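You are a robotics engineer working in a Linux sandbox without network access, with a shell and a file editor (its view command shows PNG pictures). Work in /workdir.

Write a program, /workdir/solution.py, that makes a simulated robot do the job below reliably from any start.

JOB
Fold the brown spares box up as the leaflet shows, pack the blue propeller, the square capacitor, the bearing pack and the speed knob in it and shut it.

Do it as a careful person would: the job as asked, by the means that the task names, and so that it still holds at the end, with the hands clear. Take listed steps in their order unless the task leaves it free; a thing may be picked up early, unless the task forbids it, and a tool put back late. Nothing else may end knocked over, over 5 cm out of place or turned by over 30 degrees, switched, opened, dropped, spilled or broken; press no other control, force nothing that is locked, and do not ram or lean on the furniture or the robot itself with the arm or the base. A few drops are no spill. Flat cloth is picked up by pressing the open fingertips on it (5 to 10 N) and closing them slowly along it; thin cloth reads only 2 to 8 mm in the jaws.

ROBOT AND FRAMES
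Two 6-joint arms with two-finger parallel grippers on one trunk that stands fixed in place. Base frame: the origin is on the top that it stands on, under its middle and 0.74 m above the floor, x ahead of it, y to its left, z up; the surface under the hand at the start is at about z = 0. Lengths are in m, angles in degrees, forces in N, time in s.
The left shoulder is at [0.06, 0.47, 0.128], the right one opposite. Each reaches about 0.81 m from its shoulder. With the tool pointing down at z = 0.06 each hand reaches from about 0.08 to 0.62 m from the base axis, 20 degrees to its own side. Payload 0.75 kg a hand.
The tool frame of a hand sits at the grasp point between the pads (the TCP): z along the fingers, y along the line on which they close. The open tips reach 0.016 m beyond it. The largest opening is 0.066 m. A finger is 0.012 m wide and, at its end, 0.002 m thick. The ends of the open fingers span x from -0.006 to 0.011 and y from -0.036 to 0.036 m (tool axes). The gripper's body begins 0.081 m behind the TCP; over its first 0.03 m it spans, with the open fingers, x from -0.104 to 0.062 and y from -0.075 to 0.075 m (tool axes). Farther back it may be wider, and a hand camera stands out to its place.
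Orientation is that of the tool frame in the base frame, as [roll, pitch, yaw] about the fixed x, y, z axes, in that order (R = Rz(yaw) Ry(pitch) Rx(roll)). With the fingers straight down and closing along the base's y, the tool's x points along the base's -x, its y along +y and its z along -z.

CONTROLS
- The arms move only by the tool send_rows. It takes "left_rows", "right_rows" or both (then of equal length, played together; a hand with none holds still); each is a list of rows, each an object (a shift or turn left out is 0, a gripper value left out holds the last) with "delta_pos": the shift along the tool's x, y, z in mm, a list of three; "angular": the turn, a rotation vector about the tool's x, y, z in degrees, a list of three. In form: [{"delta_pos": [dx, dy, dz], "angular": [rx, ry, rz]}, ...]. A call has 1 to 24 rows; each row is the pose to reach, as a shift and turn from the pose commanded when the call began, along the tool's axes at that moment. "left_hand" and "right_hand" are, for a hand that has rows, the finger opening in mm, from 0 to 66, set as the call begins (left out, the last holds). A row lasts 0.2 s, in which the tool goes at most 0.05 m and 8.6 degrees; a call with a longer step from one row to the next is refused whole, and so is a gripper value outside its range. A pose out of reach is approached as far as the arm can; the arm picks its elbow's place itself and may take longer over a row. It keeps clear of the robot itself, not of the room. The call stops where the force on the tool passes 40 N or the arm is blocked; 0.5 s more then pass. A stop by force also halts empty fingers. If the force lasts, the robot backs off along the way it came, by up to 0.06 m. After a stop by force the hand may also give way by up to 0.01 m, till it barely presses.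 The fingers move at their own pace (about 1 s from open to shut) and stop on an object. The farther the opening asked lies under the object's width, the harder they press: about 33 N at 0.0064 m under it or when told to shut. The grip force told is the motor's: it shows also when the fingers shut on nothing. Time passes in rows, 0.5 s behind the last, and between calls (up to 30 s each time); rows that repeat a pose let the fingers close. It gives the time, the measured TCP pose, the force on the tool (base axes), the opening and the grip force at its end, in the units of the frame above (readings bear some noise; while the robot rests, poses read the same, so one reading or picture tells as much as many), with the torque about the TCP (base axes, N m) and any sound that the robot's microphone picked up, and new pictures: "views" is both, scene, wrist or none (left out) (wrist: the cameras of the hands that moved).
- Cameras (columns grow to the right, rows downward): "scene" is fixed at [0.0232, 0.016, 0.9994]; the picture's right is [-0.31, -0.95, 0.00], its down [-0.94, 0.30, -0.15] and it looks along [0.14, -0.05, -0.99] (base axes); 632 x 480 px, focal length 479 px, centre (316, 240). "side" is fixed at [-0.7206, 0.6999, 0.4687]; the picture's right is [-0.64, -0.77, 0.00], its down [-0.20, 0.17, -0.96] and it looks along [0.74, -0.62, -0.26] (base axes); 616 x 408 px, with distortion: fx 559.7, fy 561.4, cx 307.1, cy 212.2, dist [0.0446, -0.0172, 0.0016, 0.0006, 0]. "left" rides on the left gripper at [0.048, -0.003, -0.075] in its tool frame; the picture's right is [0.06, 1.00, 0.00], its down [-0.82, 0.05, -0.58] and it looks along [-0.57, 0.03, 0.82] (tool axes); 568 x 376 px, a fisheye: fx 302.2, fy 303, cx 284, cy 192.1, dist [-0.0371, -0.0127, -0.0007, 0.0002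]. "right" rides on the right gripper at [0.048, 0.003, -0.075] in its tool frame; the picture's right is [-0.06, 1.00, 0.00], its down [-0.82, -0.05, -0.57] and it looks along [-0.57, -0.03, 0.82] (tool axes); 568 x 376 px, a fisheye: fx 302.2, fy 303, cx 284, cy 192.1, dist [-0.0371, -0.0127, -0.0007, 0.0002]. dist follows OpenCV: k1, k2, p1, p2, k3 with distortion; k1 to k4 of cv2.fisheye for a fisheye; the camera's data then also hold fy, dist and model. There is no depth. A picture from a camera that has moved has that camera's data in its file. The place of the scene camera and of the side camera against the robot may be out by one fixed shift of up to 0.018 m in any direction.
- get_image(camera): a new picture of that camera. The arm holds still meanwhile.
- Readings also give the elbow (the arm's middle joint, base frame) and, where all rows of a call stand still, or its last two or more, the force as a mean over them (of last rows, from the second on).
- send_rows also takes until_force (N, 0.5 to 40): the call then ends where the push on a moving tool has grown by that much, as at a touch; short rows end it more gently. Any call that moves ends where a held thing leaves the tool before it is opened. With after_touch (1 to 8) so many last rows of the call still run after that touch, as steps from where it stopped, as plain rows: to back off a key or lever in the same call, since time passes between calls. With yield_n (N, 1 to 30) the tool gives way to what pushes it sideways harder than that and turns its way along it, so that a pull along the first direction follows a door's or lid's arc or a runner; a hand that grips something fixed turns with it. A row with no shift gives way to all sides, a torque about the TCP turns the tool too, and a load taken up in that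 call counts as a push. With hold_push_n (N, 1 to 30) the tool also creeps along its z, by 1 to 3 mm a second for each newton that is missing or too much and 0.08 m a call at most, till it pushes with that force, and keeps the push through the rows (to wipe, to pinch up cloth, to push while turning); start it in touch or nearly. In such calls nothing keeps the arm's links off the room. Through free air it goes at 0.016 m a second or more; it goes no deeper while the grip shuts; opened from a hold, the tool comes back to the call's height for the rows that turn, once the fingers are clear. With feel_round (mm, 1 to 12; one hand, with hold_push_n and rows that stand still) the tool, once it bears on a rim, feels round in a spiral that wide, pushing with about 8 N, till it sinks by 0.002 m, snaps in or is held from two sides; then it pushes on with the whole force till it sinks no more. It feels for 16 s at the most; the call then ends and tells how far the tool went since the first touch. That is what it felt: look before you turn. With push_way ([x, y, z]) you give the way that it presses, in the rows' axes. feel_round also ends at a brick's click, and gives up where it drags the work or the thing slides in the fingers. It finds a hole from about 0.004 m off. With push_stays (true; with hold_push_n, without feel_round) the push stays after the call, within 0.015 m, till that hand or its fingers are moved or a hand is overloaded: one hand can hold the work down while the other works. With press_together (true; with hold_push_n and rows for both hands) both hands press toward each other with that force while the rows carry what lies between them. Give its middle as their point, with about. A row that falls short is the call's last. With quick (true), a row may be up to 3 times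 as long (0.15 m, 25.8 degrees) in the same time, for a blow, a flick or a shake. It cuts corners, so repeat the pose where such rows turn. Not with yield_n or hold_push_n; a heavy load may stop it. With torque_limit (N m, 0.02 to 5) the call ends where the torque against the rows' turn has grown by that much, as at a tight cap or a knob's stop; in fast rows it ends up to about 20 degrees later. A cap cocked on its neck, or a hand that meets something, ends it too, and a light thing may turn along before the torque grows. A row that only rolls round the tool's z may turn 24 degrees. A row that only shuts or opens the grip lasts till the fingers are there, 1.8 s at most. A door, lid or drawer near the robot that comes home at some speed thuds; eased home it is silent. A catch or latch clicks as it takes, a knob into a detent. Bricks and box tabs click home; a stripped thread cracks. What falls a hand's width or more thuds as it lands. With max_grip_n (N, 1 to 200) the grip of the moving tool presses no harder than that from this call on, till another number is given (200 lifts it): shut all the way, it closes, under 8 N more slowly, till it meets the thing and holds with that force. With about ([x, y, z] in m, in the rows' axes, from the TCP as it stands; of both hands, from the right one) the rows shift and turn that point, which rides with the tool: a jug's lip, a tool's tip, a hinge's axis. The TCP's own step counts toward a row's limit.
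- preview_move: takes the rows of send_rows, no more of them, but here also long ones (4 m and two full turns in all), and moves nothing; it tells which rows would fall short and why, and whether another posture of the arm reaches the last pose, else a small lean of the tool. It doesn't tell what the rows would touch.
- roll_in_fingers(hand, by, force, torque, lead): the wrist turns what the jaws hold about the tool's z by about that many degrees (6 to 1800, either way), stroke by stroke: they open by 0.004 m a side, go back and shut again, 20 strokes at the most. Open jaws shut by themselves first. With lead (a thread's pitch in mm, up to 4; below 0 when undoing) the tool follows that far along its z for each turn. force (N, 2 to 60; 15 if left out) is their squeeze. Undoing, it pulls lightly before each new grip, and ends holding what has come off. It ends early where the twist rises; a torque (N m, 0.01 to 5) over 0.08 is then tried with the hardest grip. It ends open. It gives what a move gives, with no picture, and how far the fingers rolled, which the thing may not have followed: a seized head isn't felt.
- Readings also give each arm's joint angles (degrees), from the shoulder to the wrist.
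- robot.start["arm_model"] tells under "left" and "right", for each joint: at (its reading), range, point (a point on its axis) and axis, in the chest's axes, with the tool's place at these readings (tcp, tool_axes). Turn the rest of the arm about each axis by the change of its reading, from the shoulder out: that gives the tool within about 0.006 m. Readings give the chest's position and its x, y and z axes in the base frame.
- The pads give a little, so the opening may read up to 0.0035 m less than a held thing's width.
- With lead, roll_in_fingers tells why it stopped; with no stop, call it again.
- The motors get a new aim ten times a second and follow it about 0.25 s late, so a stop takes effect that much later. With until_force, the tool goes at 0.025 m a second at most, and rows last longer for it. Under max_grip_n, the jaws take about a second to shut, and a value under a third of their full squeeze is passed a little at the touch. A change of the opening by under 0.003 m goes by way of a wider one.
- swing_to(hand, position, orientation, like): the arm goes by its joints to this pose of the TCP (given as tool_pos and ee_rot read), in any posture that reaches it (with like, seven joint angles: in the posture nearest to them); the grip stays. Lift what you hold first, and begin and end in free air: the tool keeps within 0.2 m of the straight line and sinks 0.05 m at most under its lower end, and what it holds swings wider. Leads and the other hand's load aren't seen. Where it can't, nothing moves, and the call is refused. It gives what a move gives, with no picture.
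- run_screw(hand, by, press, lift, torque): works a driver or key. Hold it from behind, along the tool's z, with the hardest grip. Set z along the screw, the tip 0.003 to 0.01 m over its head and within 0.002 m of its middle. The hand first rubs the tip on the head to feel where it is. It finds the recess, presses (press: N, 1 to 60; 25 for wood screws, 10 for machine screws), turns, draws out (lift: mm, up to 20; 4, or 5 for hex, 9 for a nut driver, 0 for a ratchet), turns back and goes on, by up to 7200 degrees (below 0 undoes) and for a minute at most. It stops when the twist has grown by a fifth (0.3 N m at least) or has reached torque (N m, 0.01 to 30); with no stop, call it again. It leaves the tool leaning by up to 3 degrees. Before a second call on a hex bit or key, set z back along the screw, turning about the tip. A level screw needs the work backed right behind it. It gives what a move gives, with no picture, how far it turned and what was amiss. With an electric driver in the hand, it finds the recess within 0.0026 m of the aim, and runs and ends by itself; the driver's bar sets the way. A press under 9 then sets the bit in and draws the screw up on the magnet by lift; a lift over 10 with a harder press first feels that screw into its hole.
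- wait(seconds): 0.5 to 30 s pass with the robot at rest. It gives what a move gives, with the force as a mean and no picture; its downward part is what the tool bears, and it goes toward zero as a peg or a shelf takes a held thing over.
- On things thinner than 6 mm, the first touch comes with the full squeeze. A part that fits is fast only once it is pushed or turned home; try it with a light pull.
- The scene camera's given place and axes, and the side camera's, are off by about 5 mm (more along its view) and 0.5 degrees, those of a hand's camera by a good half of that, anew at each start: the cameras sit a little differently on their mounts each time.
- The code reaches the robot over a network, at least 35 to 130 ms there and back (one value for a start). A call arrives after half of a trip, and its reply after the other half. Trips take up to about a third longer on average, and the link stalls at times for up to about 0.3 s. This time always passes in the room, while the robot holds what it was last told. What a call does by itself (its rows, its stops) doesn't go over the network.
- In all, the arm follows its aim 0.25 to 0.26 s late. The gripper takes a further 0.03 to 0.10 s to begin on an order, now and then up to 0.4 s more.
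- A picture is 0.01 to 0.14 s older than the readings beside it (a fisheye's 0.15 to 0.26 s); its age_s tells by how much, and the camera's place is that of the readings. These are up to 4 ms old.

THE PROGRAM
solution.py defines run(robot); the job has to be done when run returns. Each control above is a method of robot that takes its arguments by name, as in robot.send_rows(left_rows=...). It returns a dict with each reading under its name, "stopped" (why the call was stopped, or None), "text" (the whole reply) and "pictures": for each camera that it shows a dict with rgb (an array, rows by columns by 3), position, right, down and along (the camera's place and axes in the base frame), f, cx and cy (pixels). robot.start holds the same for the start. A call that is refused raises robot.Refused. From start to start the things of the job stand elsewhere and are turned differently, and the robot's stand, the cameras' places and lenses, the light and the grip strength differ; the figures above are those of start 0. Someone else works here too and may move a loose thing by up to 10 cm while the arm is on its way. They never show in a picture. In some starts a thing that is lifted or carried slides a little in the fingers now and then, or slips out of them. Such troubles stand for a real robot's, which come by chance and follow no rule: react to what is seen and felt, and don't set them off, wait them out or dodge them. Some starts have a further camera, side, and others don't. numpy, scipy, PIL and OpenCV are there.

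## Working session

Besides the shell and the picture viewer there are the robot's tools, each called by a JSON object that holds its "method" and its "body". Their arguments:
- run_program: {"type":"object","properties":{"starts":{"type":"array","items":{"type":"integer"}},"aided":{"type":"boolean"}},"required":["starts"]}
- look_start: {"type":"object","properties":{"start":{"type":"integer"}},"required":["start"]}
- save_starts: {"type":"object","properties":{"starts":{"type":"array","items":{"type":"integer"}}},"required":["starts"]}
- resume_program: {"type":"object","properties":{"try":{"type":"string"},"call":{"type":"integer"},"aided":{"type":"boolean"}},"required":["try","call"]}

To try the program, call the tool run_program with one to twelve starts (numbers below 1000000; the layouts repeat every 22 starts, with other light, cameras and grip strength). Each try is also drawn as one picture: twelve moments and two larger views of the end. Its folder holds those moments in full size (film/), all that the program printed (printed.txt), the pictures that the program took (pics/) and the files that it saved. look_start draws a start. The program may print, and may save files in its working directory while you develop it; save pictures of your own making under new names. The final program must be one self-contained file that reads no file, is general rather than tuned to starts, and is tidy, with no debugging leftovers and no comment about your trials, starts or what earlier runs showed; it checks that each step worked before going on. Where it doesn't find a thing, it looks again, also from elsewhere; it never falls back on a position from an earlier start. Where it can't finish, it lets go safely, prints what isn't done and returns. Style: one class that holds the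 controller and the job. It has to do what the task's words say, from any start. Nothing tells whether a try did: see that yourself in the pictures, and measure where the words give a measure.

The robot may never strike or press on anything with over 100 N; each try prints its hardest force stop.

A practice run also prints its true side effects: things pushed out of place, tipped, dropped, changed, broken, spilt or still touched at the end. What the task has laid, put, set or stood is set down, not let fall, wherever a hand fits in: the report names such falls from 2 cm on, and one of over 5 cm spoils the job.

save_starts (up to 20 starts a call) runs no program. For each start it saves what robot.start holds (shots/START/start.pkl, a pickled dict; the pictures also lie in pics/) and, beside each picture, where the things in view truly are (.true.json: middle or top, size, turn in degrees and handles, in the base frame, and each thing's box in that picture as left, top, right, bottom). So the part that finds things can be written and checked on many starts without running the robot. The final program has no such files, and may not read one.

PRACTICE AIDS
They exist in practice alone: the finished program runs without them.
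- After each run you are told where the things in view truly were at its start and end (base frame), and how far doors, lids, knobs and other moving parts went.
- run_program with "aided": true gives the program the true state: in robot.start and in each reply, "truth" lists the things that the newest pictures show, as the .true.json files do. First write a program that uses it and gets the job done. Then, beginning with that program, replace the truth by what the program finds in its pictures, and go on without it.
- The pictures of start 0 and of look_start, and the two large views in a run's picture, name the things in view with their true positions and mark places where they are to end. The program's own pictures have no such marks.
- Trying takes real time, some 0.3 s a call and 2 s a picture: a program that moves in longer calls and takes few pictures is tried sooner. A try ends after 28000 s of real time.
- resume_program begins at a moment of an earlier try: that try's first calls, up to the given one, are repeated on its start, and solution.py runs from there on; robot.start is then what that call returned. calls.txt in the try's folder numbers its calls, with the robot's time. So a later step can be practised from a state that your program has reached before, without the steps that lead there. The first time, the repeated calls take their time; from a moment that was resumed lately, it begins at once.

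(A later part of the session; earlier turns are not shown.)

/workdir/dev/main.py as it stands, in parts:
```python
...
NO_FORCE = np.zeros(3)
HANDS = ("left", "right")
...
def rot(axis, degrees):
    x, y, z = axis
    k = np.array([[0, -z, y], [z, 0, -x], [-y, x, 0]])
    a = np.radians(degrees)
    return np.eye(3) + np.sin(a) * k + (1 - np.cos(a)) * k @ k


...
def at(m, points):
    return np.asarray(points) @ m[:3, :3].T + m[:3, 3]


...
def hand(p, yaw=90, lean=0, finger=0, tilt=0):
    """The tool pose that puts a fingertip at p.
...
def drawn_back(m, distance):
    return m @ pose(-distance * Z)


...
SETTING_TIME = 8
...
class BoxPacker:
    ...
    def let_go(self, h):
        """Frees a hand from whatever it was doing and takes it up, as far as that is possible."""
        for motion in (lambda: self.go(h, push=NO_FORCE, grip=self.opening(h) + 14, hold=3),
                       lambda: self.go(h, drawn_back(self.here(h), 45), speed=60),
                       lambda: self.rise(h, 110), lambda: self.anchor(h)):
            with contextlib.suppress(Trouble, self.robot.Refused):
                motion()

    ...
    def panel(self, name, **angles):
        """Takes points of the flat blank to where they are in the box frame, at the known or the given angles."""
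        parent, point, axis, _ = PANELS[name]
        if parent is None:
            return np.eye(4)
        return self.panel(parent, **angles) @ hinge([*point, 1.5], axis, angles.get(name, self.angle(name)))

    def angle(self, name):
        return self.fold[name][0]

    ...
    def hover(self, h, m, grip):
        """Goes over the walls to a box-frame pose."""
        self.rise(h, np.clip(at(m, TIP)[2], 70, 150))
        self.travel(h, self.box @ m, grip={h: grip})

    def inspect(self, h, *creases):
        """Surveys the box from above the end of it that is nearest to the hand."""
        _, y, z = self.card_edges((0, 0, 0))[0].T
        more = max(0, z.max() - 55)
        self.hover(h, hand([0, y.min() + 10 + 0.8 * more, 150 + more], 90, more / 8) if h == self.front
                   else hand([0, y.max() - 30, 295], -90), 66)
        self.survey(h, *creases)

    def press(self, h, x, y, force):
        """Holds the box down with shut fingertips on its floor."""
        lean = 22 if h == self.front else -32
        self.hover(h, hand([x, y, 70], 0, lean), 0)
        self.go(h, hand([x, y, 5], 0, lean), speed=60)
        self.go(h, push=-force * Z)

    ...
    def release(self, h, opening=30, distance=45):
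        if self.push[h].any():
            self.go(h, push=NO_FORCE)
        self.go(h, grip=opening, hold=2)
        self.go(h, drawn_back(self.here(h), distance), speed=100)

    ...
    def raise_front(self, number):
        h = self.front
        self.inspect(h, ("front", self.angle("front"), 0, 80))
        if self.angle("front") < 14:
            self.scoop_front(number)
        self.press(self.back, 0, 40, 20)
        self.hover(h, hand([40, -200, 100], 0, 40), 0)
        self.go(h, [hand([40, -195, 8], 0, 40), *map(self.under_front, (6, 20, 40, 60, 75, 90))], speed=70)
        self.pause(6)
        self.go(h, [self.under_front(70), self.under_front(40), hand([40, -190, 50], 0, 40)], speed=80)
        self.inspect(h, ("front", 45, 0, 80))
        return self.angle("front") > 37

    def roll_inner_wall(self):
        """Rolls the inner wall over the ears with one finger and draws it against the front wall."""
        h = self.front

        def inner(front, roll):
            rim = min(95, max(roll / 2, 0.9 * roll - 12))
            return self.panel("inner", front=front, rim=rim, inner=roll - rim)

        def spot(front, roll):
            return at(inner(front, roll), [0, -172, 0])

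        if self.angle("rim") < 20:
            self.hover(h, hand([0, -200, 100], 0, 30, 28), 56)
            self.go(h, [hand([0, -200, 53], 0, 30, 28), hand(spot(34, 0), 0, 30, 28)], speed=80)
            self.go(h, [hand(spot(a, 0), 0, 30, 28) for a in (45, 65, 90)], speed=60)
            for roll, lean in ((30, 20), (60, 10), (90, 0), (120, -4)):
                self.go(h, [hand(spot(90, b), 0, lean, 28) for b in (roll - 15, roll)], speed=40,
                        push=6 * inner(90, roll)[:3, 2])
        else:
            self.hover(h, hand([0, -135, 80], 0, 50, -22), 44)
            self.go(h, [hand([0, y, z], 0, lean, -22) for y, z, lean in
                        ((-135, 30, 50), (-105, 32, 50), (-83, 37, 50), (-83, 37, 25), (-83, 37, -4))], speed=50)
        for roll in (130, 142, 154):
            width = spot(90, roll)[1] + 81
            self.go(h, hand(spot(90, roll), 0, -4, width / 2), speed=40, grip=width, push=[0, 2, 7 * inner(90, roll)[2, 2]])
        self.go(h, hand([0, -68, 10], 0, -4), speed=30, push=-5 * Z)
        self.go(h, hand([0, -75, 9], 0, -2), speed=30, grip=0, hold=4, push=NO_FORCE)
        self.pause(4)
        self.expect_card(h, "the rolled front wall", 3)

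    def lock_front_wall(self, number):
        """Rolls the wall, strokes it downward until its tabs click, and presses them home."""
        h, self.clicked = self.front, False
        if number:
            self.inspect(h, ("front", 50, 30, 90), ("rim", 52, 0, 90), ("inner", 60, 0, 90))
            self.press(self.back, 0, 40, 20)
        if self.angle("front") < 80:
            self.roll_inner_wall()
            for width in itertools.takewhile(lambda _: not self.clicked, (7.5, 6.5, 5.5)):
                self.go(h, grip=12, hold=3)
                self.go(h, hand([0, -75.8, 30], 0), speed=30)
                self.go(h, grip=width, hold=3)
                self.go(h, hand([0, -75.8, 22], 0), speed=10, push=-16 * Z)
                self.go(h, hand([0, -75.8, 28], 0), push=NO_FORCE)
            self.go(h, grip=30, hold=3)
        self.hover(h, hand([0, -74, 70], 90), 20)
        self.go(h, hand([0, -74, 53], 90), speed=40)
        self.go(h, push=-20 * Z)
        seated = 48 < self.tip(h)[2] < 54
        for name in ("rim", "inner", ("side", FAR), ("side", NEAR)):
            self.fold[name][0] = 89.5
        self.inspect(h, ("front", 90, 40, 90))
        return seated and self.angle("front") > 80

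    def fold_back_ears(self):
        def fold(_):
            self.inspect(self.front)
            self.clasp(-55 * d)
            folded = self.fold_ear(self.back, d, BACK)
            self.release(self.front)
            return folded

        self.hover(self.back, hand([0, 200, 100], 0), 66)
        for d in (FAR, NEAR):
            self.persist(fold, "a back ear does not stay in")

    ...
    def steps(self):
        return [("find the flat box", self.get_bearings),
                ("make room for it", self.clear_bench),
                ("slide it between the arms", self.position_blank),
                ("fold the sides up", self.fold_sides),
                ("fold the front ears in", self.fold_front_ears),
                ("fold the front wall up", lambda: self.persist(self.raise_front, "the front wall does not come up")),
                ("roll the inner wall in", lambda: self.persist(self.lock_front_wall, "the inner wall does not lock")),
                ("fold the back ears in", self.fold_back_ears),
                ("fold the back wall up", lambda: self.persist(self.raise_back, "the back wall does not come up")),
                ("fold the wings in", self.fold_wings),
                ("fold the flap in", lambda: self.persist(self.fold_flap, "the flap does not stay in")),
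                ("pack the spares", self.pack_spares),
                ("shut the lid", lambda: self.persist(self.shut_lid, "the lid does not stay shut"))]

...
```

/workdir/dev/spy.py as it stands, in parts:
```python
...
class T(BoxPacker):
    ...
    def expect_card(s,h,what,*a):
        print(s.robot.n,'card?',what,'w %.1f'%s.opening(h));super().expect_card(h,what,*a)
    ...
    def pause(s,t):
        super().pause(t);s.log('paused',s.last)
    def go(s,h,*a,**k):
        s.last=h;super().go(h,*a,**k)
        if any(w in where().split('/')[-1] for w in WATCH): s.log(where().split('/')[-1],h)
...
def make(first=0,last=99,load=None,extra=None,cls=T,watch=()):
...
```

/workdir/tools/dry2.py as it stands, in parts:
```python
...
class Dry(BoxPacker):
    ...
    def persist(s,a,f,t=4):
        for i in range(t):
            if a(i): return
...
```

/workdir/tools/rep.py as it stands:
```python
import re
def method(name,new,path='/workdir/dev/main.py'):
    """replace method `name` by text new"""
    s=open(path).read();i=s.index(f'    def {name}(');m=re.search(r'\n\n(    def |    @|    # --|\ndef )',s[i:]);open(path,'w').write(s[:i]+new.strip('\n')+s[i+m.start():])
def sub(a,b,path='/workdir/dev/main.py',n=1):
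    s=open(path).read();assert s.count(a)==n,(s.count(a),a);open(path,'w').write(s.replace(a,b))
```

```bash
cd /workdir && cat >> dev/spy.py <<'E'
def once(name):
    def f(s): print('result',getattr(s,name)(0))
    return f
E
tools/m "6,5,load='066_start4',watch=('roll_inner',),extra=once('lock_front_wall')"
```

```text
(no output)
```

{"method": "resume_program", "body": {"try": "066_start4", "call": 465, "aided": true}}

```text
start 4: the program ran to its end; ended at 734 s after 39 calls; force stops 0; side effects: spares box is still touched; spares box front is still touched; spares box roll is still touched; spares box inner is still touched; picture: runs/067_start4/film.png
truly, at the start (base frame, m): brown spares box middle [0.256, 0.128, 0.002], turned 38.0 degrees; blue propeller middle [0.111, -0.234, 0.01], turned 8.0 degrees; brown spares box inside top [0.255, 0.129, 0.003], turned 38.0 degrees; square capacitor middle [0.247, -0.099, 0.009], turned -112.0 degrees; bearing pack middle [0.084, -0.088, 0.009], turned 168.0 degrees; speed knob middle [0.332, -0.132, 0.009], turned -15.0 degrees; brown spares box right side middle [0.343, 0.197, 0.002], turned to 0.0 degrees (shut 90.0, open 0.0); brown spares box right front ear middle [0.408, 0.114, 0.002], turned to -0.0 degrees (shut 90.0, open 0.0); brown spares box front wall middle [0.32, 0.047, 0.002], turned to -0.0 degrees (shut 90.0, open 0.0); brown spares box wall top middle [0.337, 0.025, 0.002], turned to -0.0 degrees (shut 90.0, open 0.0); brown spares box inner wall middle [0.354, 0.004, 0.002], turned to 0.0 degrees (shut 90.0, open 0.0); brown spares box right back ear middle [0.279, 0.277, 0.002], turned to 0.0 degrees (shut 90.0, open 0.0); brown spares box back wall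 middle [0.192, 0.209, 0.002], turned to -0.0 degrees (shut 90.0, open 0.0); brown spares box left side middle [0.169, 0.059, 0.002], turned to 0.0 degrees (shut 90.0, open 0.0); brown spares box left front ear middle [0.235, -0.023, 0.002], turned to -0.0 degrees (shut 90.0, open 0.0); brown spares box left back ear middle [0.106, 0.14, 0.002], turned to 0.0 degrees (shut 90.0, open 0.0)
truly, at the end (base frame, m): brown spares box middle [0.192, -0.037, 0.001], turned 2.0 degrees; blue propeller middle [0.199, -0.327, 0.01], turned 9.0 degrees; brown spares box inside top [0.192, -0.036, 0.003], turned 2.0 degrees; square capacitor middle [0.357, -0.232, 0.009], turned -112.0 degrees; bearing pack middle [0.059, -0.27, 0.009], turned 168.0 degrees; speed knob middle [0.388, -0.176, 0.009], turned -15.0 degrees; brown spares box front wall middle [0.196, -0.118, 0.026], turned to 86.8 degrees (shut 90.0, open 0.0); brown spares box wall top middle [0.196, -0.119, 0.053], turned to 4.8 degrees (shut 90.0, open 0.0); brown spares box inner wall middle [0.195, -0.112, 0.079], turned to 16.7 degrees (shut 90.0, open 0.0); brown spares box back wall middle [0.188, 0.066, 0.001], turned to 0.2 degrees (shut 90.0, open 0.0); brown spares box right front ear middle [0.256, -0.108, 0.029], turned to 94.4 degrees (shut 90.0, open 0.0); brown spares box left front ear middle [0.135, -0.113, 0.029], turned to 94.4 degrees (shut 90.0, open 0.0); brown spares box right side middle [0.282, -0.034, 0.025], turned to 82.7 degrees (shut 90.0, open 0.0); brown spares box right back ear middle [0.277, 0.069, 0.025], turned to -0.7 degrees (shut 90.0, open 0.0); brown spares box left side middle [0.103, -0.041, 0.025], turned to 83.2 degrees (shut 90.0, open 0.0); brown spares box left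 back ear middle [0.098, 0.061, 0.025], turned to -0.5 degrees (shut 90.0, open 0.0)
truly, parts that move: brown spares box right side turns from 90 (shut) to 0 (open) degrees: 0 at the start, 0 to 139.9 on the way, 82.7 at the end; brown spares box right front ear turns from 90 (shut) to 0 (open) degrees: -0 at the start, -11.2 to 158.7 on the way, 94.4 at the end; brown spares box front wall turns from 90 (shut) to 0 (open) degrees: -0 at the start, -0.1 to 92.9 on the way, 86.8 at the end; brown spares box wall top turns from 90 (shut) to 0 (open) degrees: -0 at the start, -0.2 to 91.2 on the way, 4.8 at the end; brown spares box inner wall turns from 90 (shut) to 0 (open) degrees: 0 at the start, 0 to 37.4 on the way, 16.7 at the end; brown spares box right back ear turns from 90 (shut) to 0 (open) degrees: 0 at the start, -11.2 to 0.1 on the way, -0.7 at the end; brown spares box back wall turns from 90 (shut) to 0 (open) degrees: -0 at the start, -0 to 0.4 on the way, 0.2 at the end; brown spares box left side turns from 90 (shut) to 0 (open) degrees: 0 at the start, 0 to 140.5 on the way, 83.2 at the end
```

```bash
cd /workdir && tools/o; tools/v -s 0.6 -n 4 right
```

```text
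== 067_start4
470 roll_inner_wall:1018 tip [   0.7 -181.9   37.2] d [ 0.7 -0.7 -1. ] w 56.0 F4 err [1.3 0.3 0.2] 
473 roll_inner_wall:1019 tip [   0.9 -105.6   78.1] d [ 0.9 -0.6 -2.2] w 55.8 F5 err [1.2 0.3 0.2] FW=88
476 roll_inner_wall:1021 tip [ -0.4 -85.1  79.3] d [-0.4  0.8 -0.9] w 55.5 F8 err [1.3 0.3 0.2] fFE=112 FW=93 WT=16 IW=12 nFE=114
479 roll_inner_wall:1021 tip [ -0.4 -69.7  69.3] d [-0.4  0.2 -0.7] w 55.8 F7 err [1.3 0.3 0.2] WT=44
482 roll_inner_wall:1021 tip [ -0.6 -64.1  52.7] d [-0.6 -1.4 -0.6] w 55.8 F8 err [1.3 0.3 0.3] fS=87 fFE=110 WT=75 nS=87 nFE=110
485 roll_inner_wall:1021 tip [  0.5 -69.6  29.1] d [ 0.5 -3.  -3.9] w 56.0 F6 err [1.2 0.3 0.2] fS=90 fFE=93 WT=91 IW=37 nS=90 nFE=93
488 roll_inner_wall:1029 tip [  0.3 -62.   24.5] d [ 0.3 -0.4 -2.2] w 38.0 F8 err [1.3 0.2 0.2] fS=84 WT=43 IW=17 nS=84
   TEXT 489 ['stopped in row 3 (right hand): the held thing left the tool; the commanded pose is now the'] lock_front_wall:1042/roll_inner_wall:1029 [-0.3, 2.3, 4.4] [-0.7, -3.8, -1.5]
492 roll_inner_wall:1029 tip [ -0.2 -66.3  16.6] d [-0.2 -1.9 -4.2] w 33.7 F5 err [1.2 0.3 0.1] FW=87 WT=37
495 roll_inner_wall:1029 tip [  0.3 -69.7  12.4] d [ 0.3 -2.1 -3.7] w 24.6 F6 err [1.2 0.2 0.1] WT=34 IW=13
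498 roll_inner_wall:1030 tip [  0.9 -69.5   5.3] d [ 0.9 -1.5 -4.7] w 26.9 F3 err [1.2 0.3 0.1] WT=36
501 roll_inner_wall:1031 tip [  1.5 -80.   11.8] d [ 1.5 -5.   2.8] w 3.1 F7 err [1.2 0.1 0.2] WT=5 IW=17
504 paused tip [  1.5 -79.9  11.8] d [ 1.5 -4.9  2.8] w 3.0 F6 err [ 1.1 -0.1  0.2] 
504 card? the rolled front wall w 3.0
FAIL @ 504   File "/workdir/dev/spy.py", line 92, in f;  line 1042, in lock_front_wall;  line 1033, in roll_inner_wall;  File "/workdir/dev/spy.py", line 36, in expect_card;  line 882, in expect_card;main.Trouble: the rolled front wall is not between the fingers [lock_front_wall:1042/roll_inner_wall:1033/expect_card:882];
06:55:24
/workdir/runs/067_start4 12 (678, 1364, 3)
```

View /workdir/view/a.png

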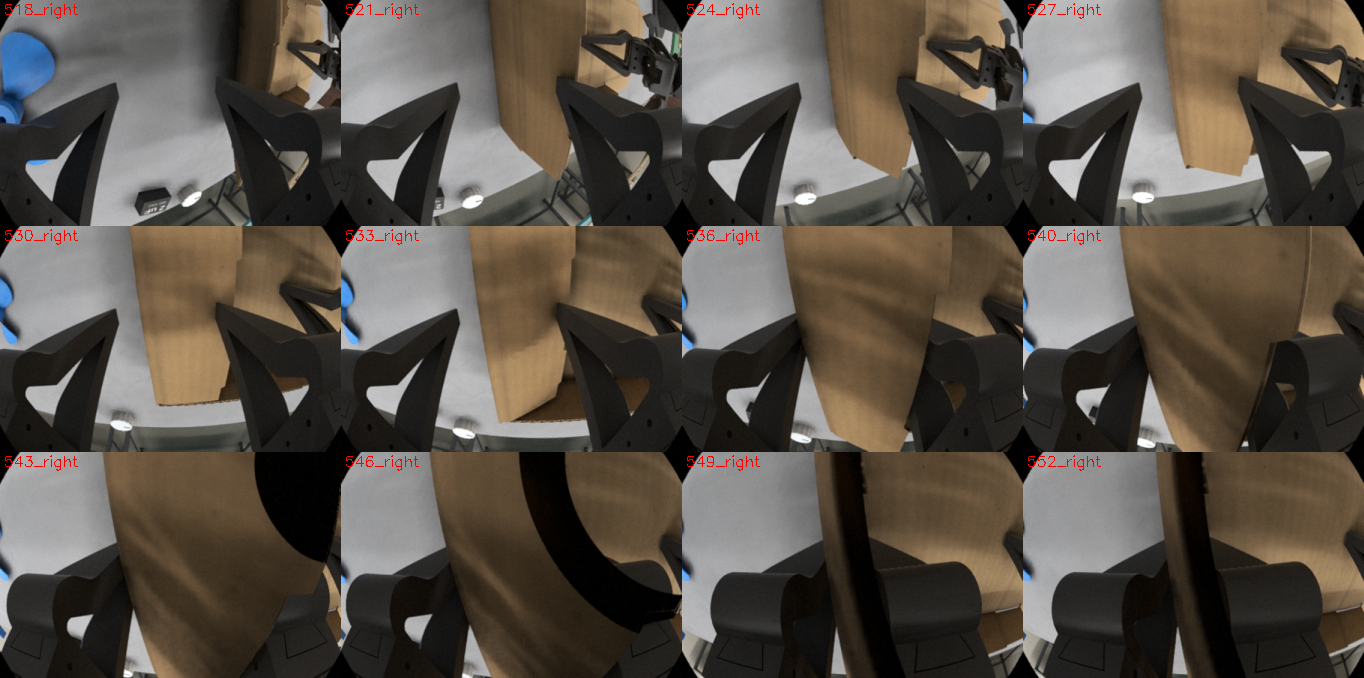

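```bash
cd /workdir && tools/py <<'E'
from rep import *
method('roll_inner_wall','''
    def roll_inner_wall(self):
        """One finger backs the front wall, while the other rolls the inner wall over the ears and draws it in."""
        h = self.front
        self.hover(h, hand([0, -200, 90], 0, 45, -24), 48)
        self.go(h, [hand([0, y, 40], 0, 48, -24) for y in (-200, -120)], speed=70)
        self.go(h, hand([0, -83, 42], 0, 48, -24), speed=40)
        for y, z, lean, roll in ((-83, 42, 35, 65), (-83, 38, 18, 90), (-86, 33, 5, 112)):
            self.go(h, hand([0, y, z], 0, lean, -24), spin=25, push=rot(X, -roll) @ Y * 5)
        for roll in (122, 133, 144, 154):
            spot = at(self.panel("inner", front=90, rim=95, inner=roll - 95), [0, -170, 0])
            width = spot[1] + 82
            self.go(h, grip=width, hold=1)
            self.go(h, hand(spot, 0, -3, width / 2), speed=40, push=-7 * np.sin(np.radians(roll)) * Z)
        self.go(h, hand([0, -69, 11], 0, -3), speed=30)
        self.go(h, hand([0, -75, 9], 0, -2), speed=30, grip=0, hold=4, push=NO_FORCE)
        self.pause(4)
        self.expect_card(h, "the rolled front wall", 3)
''')
sub('''("front", 50, 30, 90), ("rim", 52, 0, 90), ("inner", 60, 0, 90))''','''("front", 50, 30, 90), ("rim", 50, 0, 90))''')
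E
cat > solution.py <<'E'
import sys;sys.path.insert(0,'/workdir/dev')
from spy import *
def f(s):
    s.roll_inner_wall();[s.let_go(h) for h in HANDS];print(s.lock_front_wall(1))
run=make(6,5,load='066_start4',watch=('roll_inner',),extra=f)
E
python3 tools/dry2.py 5 6 4
```

```text
# 4 t 249 pics 0
    table/shoulder=-10 lock_front_wall:1030/roll_inner_wall:1009
```

{"method": "resume_program", "body": {"try": "066_start4", "call": 465, "aided": true}}

```text
start 4: the program ran to its end; ended at 739 s after 51 calls; force stops 0; side effects: spares box is still touched; spares box front is still touched; spares box inner is still touched; picture: runs/068_start4/film.png
truly, at the start (base frame, m): brown spares box middle [0.256, 0.128, 0.002], turned 38.0 degrees; blue propeller middle [0.111, -0.234, 0.01], turned 8.0 degrees; brown spares box inside top [0.255, 0.129, 0.003], turned 38.0 degrees; square capacitor middle [0.247, -0.099, 0.009], turned -112.0 degrees; bearing pack middle [0.084, -0.088, 0.009], turned 168.0 degrees; speed knob middle [0.332, -0.132, 0.009], turned -15.0 degrees; brown spares box right side middle [0.343, 0.197, 0.002], turned to 0.0 degrees (shut 90.0, open 0.0); brown spares box right front ear middle [0.408, 0.114, 0.002], turned to -0.0 degrees (shut 90.0, open 0.0); brown spares box front wall middle [0.32, 0.047, 0.002], turned to -0.0 degrees (shut 90.0, open 0.0); brown spares box wall top middle [0.337, 0.025, 0.002], turned to -0.0 degrees (shut 90.0, open 0.0); brown spares box inner wall middle [0.354, 0.004, 0.002], turned to 0.0 degrees (shut 90.0, open 0.0); brown spares box right back ear middle [0.279, 0.277, 0.002], turned to 0.0 degrees (shut 90.0, open 0.0); brown spares box back wall middle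 [0.192, 0.209, 0.002], turned to -0.0 degrees (shut 90.0, open 0.0); brown spares box left side middle [0.169, 0.059, 0.002], turned to 0.0 degrees (shut 90.0, open 0.0); brown spares box left front ear middle [0.235, -0.023, 0.002], turned to -0.0 degrees (shut 90.0, open 0.0); brown spares box left back ear middle [0.106, 0.14, 0.002], turned to 0.0 degrees (shut 90.0, open 0.0)
truly, at the end (base frame, m): brown spares box middle [0.192, -0.038, 0.001], turned 2.0 degrees; blue propeller middle [0.199, -0.327, 0.01], turned 9.0 degrees; brown spares box inside top [0.192, -0.036, 0.003], turned 2.0 degrees; square capacitor middle [0.357, -0.232, 0.009], turned -112.0 degrees; bearing pack middle [0.059, -0.27, 0.009], turned 168.0 degrees; speed knob middle [0.388, -0.176, 0.009], turned -15.0 degrees; brown spares box inner wall middle [0.195, -0.105, 0.025], turned to 7.2 degrees (shut 90.0, open 0.0); brown spares box front wall middle [0.195, -0.12, 0.026], turned to 83.1 degrees (shut 90.0, open 0.0); brown spares box wall top middle [0.195, -0.12, 0.047], turned to 145.0 degrees (shut 90.0, open 0.0); brown spares box back wall middle [0.188, 0.065, 0.001], turned to 0.2 degrees (shut 90.0, open 0.0); brown spares box right front ear middle [0.282, -0.081, 0.027], turned to 164.6 degrees (shut 90.0, open 0.0); brown spares box left front ear middle [0.106, -0.089, 0.027], turned to 164.8 degrees (shut 90.0, open 0.0); brown spares box right side middle [0.288, -0.034, 0.024], turned to 67.6 degrees (shut 90.0, open 0.0); brown spares box right back ear middle [0.283, 0.069, 0.023], turned to -0.7 degrees (shut 90.0, open 0.0); brown spares box left side middle [0.097, -0.042, 0.024], turned to 68.2 degrees (shut 90.0, open 0.0); brown spares box left back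 ear middle [0.092, 0.061, 0.024], turned to -0.5 degrees (shut 90.0, open 0.0)
truly, parts that move: brown spares box right side turns from 90 (shut) to 0 (open) degrees: 0 at the start, 0 to 82.7 on the way, 67.6 at the end; brown spares box right front ear turns from 90 (shut) to 0 (open) degrees: -0 at the start, -0 to 171 on the way, 164.6 at the end; brown spares box front wall turns from 90 (shut) to 0 (open) degrees: -0 at the start, -0 to 105.8 on the way, 83.1 at the end; brown spares box wall top turns from 90 (shut) to 0 (open) degrees: -0 at the start, -0 to 145 on the way, 145 at the end; brown spares box inner wall turns from 90 (shut) to 0 (open) degrees: 0 at the start, 0 to 12 on the way, 7.2 at the end; brown spares box right back ear turns from 90 (shut) to 0 (open) degrees: 0 at the start, -0.7 to 0 on the way, -0.7 at the end; brown spares box back wall turns from 90 (shut) to 0 (open) degrees: -0 at the start, -0 to 0.2 on the way, 0.2 at the end; brown spares box left side turns from 90 (shut) to 0 (open) degrees: 0 at the start, 0 to 83 on the way, 68.2 at the end
```

```bash
cd /workdir && tools/o | sed 's/roll_inner_wall//; s/err \[[^]]*\]//'
```

```text
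== 068_start4
470 :1009 tip [   0.2 -103.9   56.9] d [ 0.2  0.  -1. ] w 47.8 F5  FW=84
473 :1010 tip [  0.8 -71.2  55.6] d [ 0.8 -4.3 -4.2] w 47.3 F10  fS=73 fFE=150 FW=102 WT=14 IW=10 nS=72 nFE=144
476 :1012 tip [  1.6 -64.4  54.2] d [ 1.6 -1.1 -1.6] w 48.0 F7  fS=70 WT=29 nFE=147
479 :1012 tip [  1.6 -60.6  49. ] d [ 1.6 -0.4  3.6] w 47.8 F13  FW=106 WT=52
482 :1012 tip [  1.9 -60.6  53.1] d [ 1.9  1.5 18. ] w 46.5 F32  fS=67 nFE=150
485 :1016 tip [  1.9 -58.1  39.1] d [1.9 3.9 4. ] w 41.0 F7  fFE=165 WT=83 nS=69 nFE=166
488 :1017 tip [  1.8 -61.5  31.1] d [ 1.8  0.  -0.8] w 40.6 F6  fFE=170 WT=105 nFE=170
491 :1016 tip [  1.8 -60.9  31. ] d [ 1.8  0.6 -0.9] w 36.7 F4  
494 :1017 tip [  1.2 -63.3  26. ] d [ 1.2  0.2 -0.2] w 36.9 F7  FW=102 WT=117
497 :1016 tip [  1.2 -63.7  25.5] d [ 1.2 -0.2 -0.7] w 32.1 F6  FW=98 WT=122
500 :1017 tip [  0.7 -66.4  18.9] d [ 0.7 -0.4 -2.3] w 32.1 F5  fFE=167 FW=87 WT=133 nFE=167
503 :1016 tip [  0.8 -69.4  17.8] d [ 0.8 -3.4 -3.4] w 25.9 F5  WT=141
506 :1017 tip [  0.9 -70.4  13.9] d [ 0.9 -1.8 -3.8] w 29.4 F2  FW=84 WT=144 IW=7
   TEXT 507 ['stopped in row 2 (right hand): the held thing left the tool; the commanded pose is now the'] :1018 [0.6, 1.2, 2.1] [0.3, 2.1, 0.1]
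510 :1018 tip [  1.1 -70.2  13. ] d [ 1.1 -1.2  2. ] w 27.7 F12  
513 :1019 tip [  1.2 -70.   13.7] d [1.2 5.  4.7] w 25.0 F8  
516 paused tip [  1.  -70.5  13.9] d [1.  4.5 4.9] w 24.8 F5  
516 card? the rolled front wall w 24.8
FAIL @ 516   File "solution.py", line 4, in f;  line 1021, in ;  File "/workdir/dev/spy.py", line 36, in expect_card;  line 882, in expect_card;main.Trouble: the rolled front wall is not between the fingers [roll_inner_wall:1021/expect_card:882];
06:57:33
```

```bash
cd /workdir; tools/py <<'E'
from rep import *
sub('''        self.hover(h, hand([0, -200, 90], 0, 45, -24), 48)
        self.go(h, [hand([0, y, 40], 0, 48, -24) for y in (-200, -120)], speed=70)
''','''        self.hover(h, hand([0, -165, 110], 0, 30, 24), 48)
        self.go(h, [hand([0, y, z], 0, lean, 24) for y, z, lean in
                    ((-165, 50, 30), (-140, 46, 32), (-123, 64, 36), (-99, 77, 40), (-72, 81, 44))], speed=60)
''')
sub('''    def roll_inner_wall(self):''','''    def crease_rim(self):
        """Bends the inner wall beforehand, in the jaws, so that rolling it will not force the front wall in."""
        h, m = self.front, hand([0, -166, 1.5], 0, 90)

        def held(start, end):
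            return [self.panel("inner", front=a, rim=b, inner=c) @ m for a, b, c in np.linspace(start, end, 10)]

        bending = held([self.angle("front"), 0, 0], [30, 76, 12])
        self.hover(h, drawn_back(bending[0], 45), 40)
        self.go(h, bending[0], speed=60)
        self.go(h, grip=0, hold=4)
        self.expect_card(h, "the inner wall")
        self.go(h, bending)
        self.pause(SETTING_TIME)
        self.go(h, held([30, 76, 12], [28, 46, 5]))
        self.release(h)
        self.inspect(h, ("front", 28, 0, 80), ("rim", 50, 0, 70))
        return self.angle("rim") > 30

    def roll_inner_wall(self):''')
sub('''    def fold_back_ears(self):''','''    def finish_front_wall(self):
        self.persist(self.crease_rim, "the inner wall does not bend")
        self.persist(self.lock_front_wall, "the inner wall does not lock")

    def fold_back_ears(self):''')
sub('''lambda: self.persist(self.lock_front_wall, "the inner wall does not lock")),''','''self.finish_front_wall),''')
sub('def crease_rim(self):','def crease_rim(self, number):')
sub('''        bending = held([self.angle("front"), 0, 0], [30, 76, 12])
''','''        if number:
            self.inspect(h, ("front", 45, 0, 80), ("rim", 0, 0, 70))
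            self.press(self.back, 0, 55, 20)
        bending = held([self.angle("front"), self.angle("rim"), 0], [30, 76, 12])
''')
sub('self.press(self.back, 0, 40, 20)','self.press(self.back, 0, 55, 20)',n=2)
sub('("front", 50, 30, 90), ("rim", 50, 0, 90)','("front", 50, 10, 90), ("rim", 50, 0, 90)')
E
cat > solution.py <<'E'
import sys;sys.path.insert(0,'/workdir/dev')
from spy import *
def f(s):
    print(s.crease_rim(1));s.roll_inner_wall();[s.let_go(h) for h in HANDS];print(s.lock_front_wall(1))
run=make(6,5,load='066_start4',watch=('roll_inner','crease'),extra=f)
E
python3 tools/dry2.py 5 6 4
```

```text
# 4 t 281 pics 0
```

{"method": "resume_program", "body": {"try": "066_start4", "call": 465, "aided": true}}

```text
start 4: the program ran to its end; ended at 786 s after 87 calls; force stops 0; side effects: spares box is still touched; spares box front is still touched; spares box inner is still touched; picture: runs/069_start4/film.png
truly, at the start (base frame, m): brown spares box middle [0.256, 0.128, 0.002], turned 38.0 degrees; blue propeller middle [0.111, -0.234, 0.01], turned 8.0 degrees; brown spares box inside top [0.255, 0.129, 0.003], turned 38.0 degrees; square capacitor middle [0.247, -0.099, 0.009], turned -112.0 degrees; bearing pack middle [0.084, -0.088, 0.009], turned 168.0 degrees; speed knob middle [0.332, -0.132, 0.009], turned -15.0 degrees; brown spares box right side middle [0.343, 0.197, 0.002], turned to 0.0 degrees (shut 90.0, open 0.0); brown spares box right front ear middle [0.408, 0.114, 0.002], turned to -0.0 degrees (shut 90.0, open 0.0); brown spares box front wall middle [0.32, 0.047, 0.002], turned to -0.0 degrees (shut 90.0, open 0.0); brown spares box wall top middle [0.337, 0.025, 0.002], turned to -0.0 degrees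 (shut 90.0, open 0.0); brown spares box inner wall middle [0.354, 0.004, 0.002], turned to 0.0 degrees (shut 90.0, open 0.0); brown spares box right back ear middle [0.279, 0.277, 0.002], turned to 0.0 degrees (shut 90.0, open 0.0); brown spares box back wall middle [0.192, 0.209, 0.002], turned to -0.0 degrees (shut 90.0, open 0.0); brown spares box left side middle [0.169, 0.059, 0.002], turned to 0.0 degrees (shut 90.0, open 0.0); brown spares box left front ear middle [0.235, -0.023, 0.002], turned to -0.0 degrees (shut 90.0, open 0.0); brown spares box left back ear middle [0.106, 0.14, 0.002], turned to 0.0 degrees (shut 90.0, open 0.0)
truly, at the end (base frame, m): brown spares box middle [0.19, -0.04, 0.002], turned 2.0 degrees; blue propeller middle [0.199, -0.327, 0.01], turned 9.0 degrees; brown spares box inside top [0.19, -0.038, 0.003], turned 2.0 degrees; square capacitor middle [0.357, -0.232, 0.009], turned -112.0 degrees; bearing pack middle [0.059, -0.27, 0.009], turned 168.0 degrees; speed knob middle [0.388, -0.176, 0.009], turned -15.0 degrees; brown spares box front wall middle [0.193, -0.119, 0.026], turned to 89.8 degrees (shut 90.0, open 0.0); brown spares box inner wall middle [0.193, -0.104, 0.037], turned to 131.9 degrees (shut 90.0, open 0.0); brown spares box wall top middle [0.193, -0.118, 0.054], turned to 14.1 degrees (shut 90.0, open 0.0); brown spares box back wall middle [0.187, 0.063, 0.002], turned to 0.4 degrees (shut 90.0, open 0.0); brown spares box right front ear middle [0.251, -0.113, 0.027], turned to 89.5 degrees (shut 90.0, open 0.0); brown spares box left front ear middle [0.135, -0.118, 0.027], turned to 89.5 degrees (shut 90.0, open 0.0); brown spares box right back ear middle [0.274, 0.066, 0.025], turned to -0.6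 degrees (shut 90.0, open 0.0); brown spares box left back ear middle [0.099, 0.06, 0.025], turned to -0.5 degrees (shut 90.0, open 0.0); brown spares box right side middle [0.278, -0.037, 0.026], turned to 87.8 degrees (shut 90.0, open 0.0); brown spares box left side middle [0.103, -0.043, 0.026], turned to 87.8 degrees (shut 90.0, open 0.0)
truly, parts that move: brown spares box right side turns from 90 (shut) to 0 (open) degrees: 0 at the start, 0 to 87.8 on the way, 87.8 at the end; brown spares box right front ear turns from 90 (shut) to 0 (open) degrees: -0 at the start, -0 to 100.9 on the way, 89.5 at the end; brown spares box front wall turns from 90 (shut) to 0 (open) degrees: -0 at the start, -0 to 91.7 on the way, 89.8 at the end; brown spares box wall top turns from 90 (shut) to 0 (open) degrees: -0 at the start, -0 to 27 on the way, 14.1 at the end; brown spares box inner wall turns from 90 (shut) to 0 (open) degrees: 0 at the start, 0 to 131.9 on the way, 131.9 at the end; brown spares box right back ear turns from 90 (shut) to 0 (open) degrees: 0 at the start, -0.7 to 0 on the way, -0.6 at the end; brown spares box back wall turns from 90 (shut) to 0 (open) degrees: -0 at the start, -0 to 0.4 on the way, 0.4 at the end; brown spares box left side turns from 90 (shut) to 0 (open) degrees: 0 at the start, 0 to 87.8 on the way, 87.8 at the end
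```

```bash
cd /workdir && tools/o | sed 's/roll_inner_wall//; s/err \[[^]]*\]//; s/tip \[[^]]*\]//' | tr -s ' '
```

```text
== 069_start4
470 survey [97 98] front~47 rim~2 
480 crease_rim:1017 d [-0.6 -0.8 -1.9] w 40.0 F3 
483 crease_rim:1018 d [-0.6 0.3 -1.7] w 2.0 F2 
483 card? the inner wall w 2.0
486 crease_rim:1020 d [-1. -1.4 4. ] w 2.0 F11 FW=39 WT=14 IW=66
489 paused d [-1. -0.8 4.2] w 2.0 F9 
492 crease_rim:1022 d [-0.2 0.1 0.8] w 2.0 F4 FW=33 WT=2 IW=43
500 survey [95 97] front~25 rim~55 IW=38
True
505 :1031 d [-0.4 0.1 -0.6] w 47.7 F5 FW=82 IW=41
508 :1033 d [ 1.2 -0.6 -1.2] w 47.8 F7 FW=91 WT=5 IW=49
511 :1035 d [ 0.9 -0.4 -2. ] w 47.8 F6 WT=10 IW=64
514 :1035 d [ 0.5 -1.3 -1.9] w 47.8 F5 fFE=101 WT=12 IW=86 nFE=101
517 :1035 d [1.4 2.3 8.6] w 47.3 F20 IW=92
520 :1039 d [1.4 3.5 7. ] w 42.4 F14 IW=97
523 :1040 d [ 0.6 -0.8 -3.1] w 41.3 F5 fFE=91 IW=118 nFE=91
 TEXT 524 ['stopped in row 2 (right hand): the held thing left the tool; the commanded pose is now the'] :1039 [-0.6, 3.0, 5.0] [0.3, 0.8, 2.3]
527 :1039 d [ 0.6 -1.2 -3.5] w 37.4 F5 WT=9 IW=123
530 :1040 d [ 0.4 0.3 -3.8] w 37.2 F6 
533 :1039 d [ 0.1 -0.1 -5.4] w 34.5 F6 fS=85 IW=126
536 :1040 d [ 0.2 1.3 -3.4] w 32.5 F7 WT=15 nS=86
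539 :1039 d [ 0.4 0.3 -4.3] w 30.2 F4 WT=18
542 :1040 d [ 0.1 1.3 -3.5] w 27.6 F8 WT=25
 TEXT 543 ['stopped in row 2 (right hand): the held thing left the tool; the commanded pose is now the'] :1041 [1.4, -0.4, 0.8] [0.0, -1.0, -0.2]
546 :1041 d [-0.5 0.3 -6. ] w 29.0 F9 WT=14 IW=130
549 :1042 d [-1.9 5.6 -5.2] w 27.4 F20 
552 paused d [-2.3 5.1 -4.8] w 27.3 F18 
552 card? the rolled front wall w 27.3
FAIL @ 552 File "solution.py", line 4, in f; line 1044, in ; File "/workdir/dev/spy.py", line 36, in expect_card; line 882, in expect_card;main.Trouble: the rolled front wall is not between the fingers [roll_inner_wall:1044/expect_card:882];
07:01:03
```

```bash
cd /workdir; tools/py <<'E'
from rep import *
method('crease_rim','''
    def crease_rim(self, number):
        """Bends the rim beforehand, in slightly open jaws, so that rolling it will not force the front wall in."""
        def forked(front, roll, opening=10):
            return hand(at(self.panel("front", front=front), [0, -121, 3]), 0, 90 - front - roll, opening / 2)

        h = self.front
        if number:
            self.inspect(h, ("front", 45, 0, 80), ("rim", 0, 0, 70))
            self.press(self.back, 0, 55, 20)
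        start = self.angle("front"), self.angle("rim")
        self.hover(h, drawn_back(forked(*start, 0), 80), 36)
        self.go(h, forked(*start, 0), speed=60)
        self.go(h, forked(*start), grip=10, hold=3)
        self.go(h, [forked(*angles) for angles in np.linspace(start, [30, 88], 10)])
        self.pause(SETTING_TIME)
        self.go(h, forked(30, 48))
        self.release(h, 30, 70)
        self.inspect(h, ("front", 30, 0, 80), ("rim", 45, 0, 70))
        return self.angle("rim") > 25
''')
E
python3 tools/dry2.py 5 6 4
```

```text
# 4 t 281 pics 0
```

{"method": "resume_program", "body": {"try": "066_start4", "call": 465, "aided": true}}

```text
start 4: the program ran to its end; ended at 826 s after 131 calls; force stops 1, the hardest at 40 N; side effects: spares box is still touched; spares box roll is still touched; picture: runs/070_start4/film.png
truly, at the start (base frame, m): brown spares box middle [0.256, 0.128, 0.002], turned 38.0 degrees; blue propeller middle [0.111, -0.234, 0.01], turned 8.0 degrees; brown spares box inside top [0.255, 0.129, 0.003], turned 38.0 degrees; square capacitor middle [0.247, -0.099, 0.009], turned -112.0 degrees; bearing pack middle [0.084, -0.088, 0.009], turned 168.0 degrees; speed knob middle [0.332, -0.132, 0.009], turned -15.0 degrees; brown spares box right side middle [0.343, 0.197, 0.002], turned to 0.0 degrees (shut 90.0, open 0.0); brown spares box right front ear middle [0.408, 0.114, 0.002], turned to -0.0 degrees (shut 90.0, open 0.0); brown spares box front wall middle [0.32, 0.047, 0.002], turned to -0.0 degrees (shut 90.0, open 0.0); brown spares box wall top middle [0.337, 0.025, 0.002], turned to -0.0 degrees (shut 90.0, open 0.0); brown spares box inner wall middle [0.354, 0.004, 0.002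], turned to 0.0 degrees (shut 90.0, open 0.0); brown spares box right back ear middle [0.279, 0.277, 0.002], turned to 0.0 degrees (shut 90.0, open 0.0); brown spares box back wall middle [0.192, 0.209, 0.002], turned to -0.0 degrees (shut 90.0, open 0.0); brown spares box left side middle [0.169, 0.059, 0.002], turned to 0.0 degrees (shut 90.0, open 0.0); brown spares box left front ear middle [0.235, -0.023, 0.002], turned to -0.0 degrees (shut 90.0, open 0.0); brown spares box left back ear middle [0.106, 0.14, 0.002], turned to 0.0 degrees (shut 90.0, open 0.0)
truly, at the end (base frame, m): brown spares box middle [0.193, -0.039, 0.002], turned 2.0 degrees; blue propeller middle [0.199, -0.327, 0.01], turned 9.0 degrees; brown spares box inside top [0.193, -0.037, 0.003], turned 2.0 degrees; square capacitor middle [0.357, -0.232, 0.009], turned -112.0 degrees; bearing pack middle [0.059, -0.27, 0.009], turned 168.0 degrees; speed knob middle [0.388, -0.176, 0.009], turned -15.0 degrees; brown spares box inner wall middle [0.195, -0.088, 0.045], turned to 28.9 degrees (shut 90.0, open 0.0); brown spares box wall top middle [0.196, -0.114, 0.05], turned to 75.8 degrees (shut 90.0, open 0.0); brown spares box back wall middle [0.189, 0.064, 0.002], turned to 0.1 degrees (shut 90.0, open 0.0); brown spares box front wall middle [0.196, -0.118, 0.026], turned to 90.9 degrees (shut 90.0, open 0.0); brown spares box right front ear middle [0.254, -0.103, 0.025], turned to 109.7 degrees (shut 90.0, open 0.0); brown spares box left front ear middle [0.138, -0.113, 0.026], turned to 97.9 degrees (shut 90.0, open 0.0); brown spares box right back ear middle [0.275, 0.067, 0.025], turned to -0.6 degrees (shut 90.0, open 0.0); brown spares box left back ear middle [0.102,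 0.06, 0.025], turned to -0.5 degrees (shut 90.0, open 0.0); brown spares box right side middle [0.279, -0.036, 0.026], turned to 91.5 degrees (shut 90.0, open 0.0); brown spares box left side middle [0.106, -0.042, 0.026], turned to 89.4 degrees (shut 90.0, open 0.0)
truly, parts that move: brown spares box right side turns from 90 (shut) to 0 (open) degrees: 0 at the start, 0 to 91.6 on the way, 91.5 at the end; brown spares box right front ear turns from 90 (shut) to 0 (open) degrees: -0 at the start, -0 to 117.1 on the way, 109.7 at the end; brown spares box front wall turns from 90 (shut) to 0 (open) degrees: -0 at the start, -0 to 91.4 on the way, 90.9 at the end; brown spares box wall top turns from 90 (shut) to 0 (open) degrees: -0 at the start, -0 to 92.8 on the way, 75.8 at the end; brown spares box inner wall turns from 90 (shut) to 0 (open) degrees: 0 at the start, 0 to 111.6 on the way, 28.9 at the end; brown spares box right back ear turns from 90 (shut) to 0 (open) degrees: 0 at the start, -0.7 to 0 on the way, -0.6 at the end; brown spares box back wall turns from 90 (shut) to 0 (open) degrees: -0 at the start, -0 to 1.9 on the way, 0.1 at the end; brown spares box left side turns from 90 (shut) to 0 (open) degrees: 0 at the start, 0 to 89.4 on the way, 89.4 at the end
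```

```bash
cd /workdir && cat > tools/b <<'E'
#!/bin/bash
/workdir/tools/o $1 | grep -v anchor | sed -E 's/ [a-z_]+:([0-9]+) tip/ :\1 tip/; s/err \[[^]]*\]//; s/tip \[[^]]*\]//' | tr -s ' ' | cut -c1-130
E
chmod +x tools/b; tools/b
```

```text
== 070_start4
470 survey [97 98] front~47 rim~2 
480 :1016 d [ 0.8 -0.8 0.5] w 36.0 F5 
483 :1017 d [ 0. -1.3 0. ] w 10.0 F3 FW=45
486 :1018 d [0.1 2.9 3.8] w 10.7 F7 FW=36 WT=62 IW=12
489 paused d [0.1 3. 3.8] w 10.4 F7 
492 :1020 d [0.3 0.4 1.3] w 9.7 F3 FW=31 WT=37 IW=2
500 survey [97 98] front~35 rim~41 
True
505 :1029 d [-0.5 -1.4 -1.1] w 47.6 F6 FW=79 WT=40
508 :1031 d [ 0.7 -0.7 -0.9] w 47.6 F5 FW=91 WT=44
511 :1033 d [ 0.5 -0.1 -1.7] w 47.7 F5 fFE=99 WT=58 IW=6 nFE=99
514 :1033 d [ 1. -1. 0.2] w 47.5 F9 WT=53 IW=40
517 :1033 d [ 1.6 -1.9 -1.3] w 47.7 F6 fS=86 fFE=94 WT=61 IW=58 nS=86 nFE=94
520 :1037 d [ 1.7 -1.1 -1.3] w 40.8 F4 fFE=90 FW=88 WT=64 nFE=90
523 :1038 d [ 1.2 -0.7 -2. ] w 41.0 F5 fFE=94 FW=90 WT=70 nFE=94
526 :1037 d [ 1.2 -0.6 -2. ] w 38.0 F5 
529 :1038 d [ 0.3 -1.2 -4.3] w 37.4 F4 fFE=89 FW=87 WT=80 nFE=89
 TEXT 530 ['stopped in row 2 (right hand): the held thing left the tool; the commanded pose is now the'] roll_inner_wall:1037 [-0.
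533 :1037 d [-0.9 -4.1 -6.3] w 32.6 F4 fS=89 WT=85 IW=62 nS=89
536 :1038 d [-0.8 -2.8 -6. ] w 32.1 F3 
539 :1037 d [-0.9 -4.1 -6.8] w 25.7 F4 WT=90 IW=68
542 :1038 d [-0.9 -1.3 -5.5] w 27.4 F5 
545 :1039 d [-0.5 -1. -1.4] w 27.0 F4 WT=93
548 :1040 d [-0.4 -2.3 0.5] w 8.3 F3 FW=90 WT=69 IW=111
551 paused d [-0.4 -2.2 0.5] w 8.3 F2 
551 card? the rolled front wall w 8.3
565 survey [95 98] front~52 rim~89 fS=84 FW=52 WT=50 IW=65 nS=84
574 :1029 d [-0.3 -0.6 0.3] w 47.7 F8 
577 :1031 d [-0.3 7.2 13.4] w 46.4 F13 fS=89 fFE=116 FW=90 WT=61 IW=40 nFE=102
580 :1033 d [ 0.7 8.3 13. ] w 46.3 F15 
583 :1033 d [ 0.6 9.6 17.1] w 46.8 F23 WT=66 IW=36 nS=87
586 :1033 d [ 0.3 11.3 21. ] w 47.1 F27 fFE=112 WT=77 IW=28 nFE=98
589 :1037 d [ 0.6 10.3 20. ] w 40.8 F27 
592 :1038 d [ 0.6 9.9 20.1] w 41.2 F28 IW=24
595 :1037 d [ 0.4 8.3 19.8] w 37.4 F27 WT=80
 TEXT 596 ['stopped in row 3 (right hand): the force on the tool passed its limit at 40 N (the reading'] lock_front_wall:1051/roll
FAIL @ 596 File "solution.py", line 4, in f; line 1051, in lock_front_wall; line 1038, in roll_inner_wall; File "/workdir/dev/spy.
07:04:45
```

```bash
cd /workdir && tools/py <<'E'
from rep import *
sub('''        self.hover(h, hand([0, -165, 110], 0, 30, 24), 48)
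        self.go(h, [hand([0, y, z], 0, lean, 24) for y, z, lean in
                    ((-165, 50, 30), (-140, 46, 32), (-123, 64, 36), (-99, 77, 40), (-72, 81, 44))], speed=60)
        self.go(h, hand([0, -83, 42], 0, 48, -24), speed=40)
''','''        self.hover(h, hand([0, -205, 85], 0, 30, -24), 48)
        self.go(h, [hand([0, y, z], 0, lean, -24) for y, z, lean in
                    ((-205, 26, 30), (-180, 22, 32), (-160, 30, 38), (-106, 27, 48), (-83, 42, 48))], speed=55)
''')
sub('np.linspace(start, [30, 88], 10)','np.linspace(start, [22, 97], 10)')
sub('forked(30, 48)','forked(26, 54)')
sub('("front", 30, 0, 80), ("rim", 45, 0, 70)','("front", 28, 0, 80), ("rim", 48, 0, 70)')
E
python3 tools/dry2.py 5 6 4
```

```text
# 4 t 278 pics 0
```

{"method": "resume_program", "body": {"try": "066_start4", "call": 465, "aided": true}}

```text
start 4: the program ran to its end; ended at 862 s after 166 calls; force stops 0; side effects: spares box is still touched; picture: runs/071_start4/film.png
truly, at the start (base frame, m): brown spares box middle [0.256, 0.128, 0.002], turned 38.0 degrees; blue propeller middle [0.111, -0.234, 0.01], turned 8.0 degrees; brown spares box inside top [0.255, 0.129, 0.003], turned 38.0 degrees; square capacitor middle [0.247, -0.099, 0.009], turned -112.0 degrees; bearing pack middle [0.084, -0.088, 0.009], turned 168.0 degrees; speed knob middle [0.332, -0.132, 0.009], turned -15.0 degrees; brown spares box right side middle [0.343, 0.197, 0.002], turned to 0.0 degrees (shut 90.0, open 0.0); brown spares box right front ear middle [0.408, 0.114, 0.002], turned to -0.0 degrees (shut 90.0, open 0.0); brown spares box front wall middle [0.32, 0.047, 0.002], turned to -0.0 degrees (shut 90.0, open 0.0); brown spares box wall top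 middle [0.337, 0.025, 0.002], turned to -0.0 degrees (shut 90.0, open 0.0); brown spares box inner wall middle [0.354, 0.004, 0.002], turned to 0.0 degrees (shut 90.0, open 0.0); brown spares box right back ear middle [0.279, 0.277, 0.002], turned to 0.0 degrees (shut 90.0, open 0.0); brown spares box back wall middle [0.192, 0.209, 0.002], turned to -0.0 degrees (shut 90.0, open 0.0); brown spares box left side middle [0.169, 0.059, 0.002], turned to 0.0 degrees (shut 90.0, open 0.0); brown spares box left front ear middle [0.235, -0.023, 0.002], turned to -0.0 degrees (shut 90.0, open 0.0); brown spares box left back ear middle [0.106, 0.14, 0.002], turned to 0.0 degrees (shut 90.0, open 0.0)
truly, at the end (base frame, m): brown spares box middle [0.193, -0.04, 0.001], turned 2.0 degrees; blue propeller middle [0.199, -0.327, 0.01], turned 9.0 degrees; brown spares box inside top [0.193, -0.038, 0.003], turned 2.0 degrees; square capacitor middle [0.357, -0.232, 0.009], turned -112.0 degrees; bearing pack middle [0.059, -0.27, 0.009], turned 168.0 degrees; speed knob middle [0.388, -0.176, 0.009], turned -15.0 degrees; brown spares box back wall middle [0.189, 0.063, 0.002], turned to 0.4 degrees (shut 90.0, open 0.0); brown spares box right back ear middle [0.276, 0.066, 0.025], turned to -0.6 degrees (shut 90.0, open 0.0); brown spares box left back ear middle [0.102, 0.06, 0.025], turned to -0.5 degrees (shut 90.0, open 0.0); brown spares box right side middle [0.28, -0.037, 0.026], turned to 88.9 degrees (shut 90.0, open 0.0); brown spares box left side middle [0.106, -0.043, 0.026], turned to 88.9 degrees (shut 90.0, open 0.0); brown spares box wall top middle [0.195, -0.116, 0.05], turned to 84.5 degrees (shut 90.0, open 0.0); brown spares box inner wall middle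 [0.195, -0.112, 0.027], turned to 94.6 degrees (shut 90.0, open 0.0); brown spares box lid middle [0.185, 0.161, 0.002], turned to -0.5 degrees (shut 90.0, open 0.0); brown spares box front wall middle [0.196, -0.119, 0.026], turned to 89.4 degrees (shut 90.0, open 0.0); brown spares box left front ear middle [0.138, -0.118, 0.026], turned to 89.6 degrees (shut 90.0, open 0.0)
truly, parts that move: brown spares box right side turns from 90 (shut) to 0 (open) degrees: 0 at the start, 0 to 91.5 on the way, 88.9 at the end; brown spares box right front ear turns from 90 (shut) to 0 (open) degrees: -0 at the start, -0 to 98.3 on the way, 89.6 at the end; brown spares box front wall turns from 90 (shut) to 0 (open) degrees: -0 at the start, -0 to 90.8 on the way, 89.4 at the end; brown spares box wall top turns from 90 (shut) to 0 (open) degrees: -0 at the start, -0 to 98.9 on the way, 84.5 at the end; brown spares box inner wall turns from 90 (shut) to 0 (open) degrees: 0 at the start, 0 to 111.5 on the way, 94.6 at the end; brown spares box right back ear turns from 90 (shut) to 0 (open) degrees: 0 at the start, -0.7 to 0 on the way, -0.6 at the end; brown spares box back wall turns from 90 (shut) to 0 (open) degrees: -0 at the start, -0 to 2.4 on the way, 0.4 at the end; brown spares box left side turns from 90 (shut) to 0 (open) degrees: 0 at the start, 0 to 91.5 on the way, 88.9 at the end
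```

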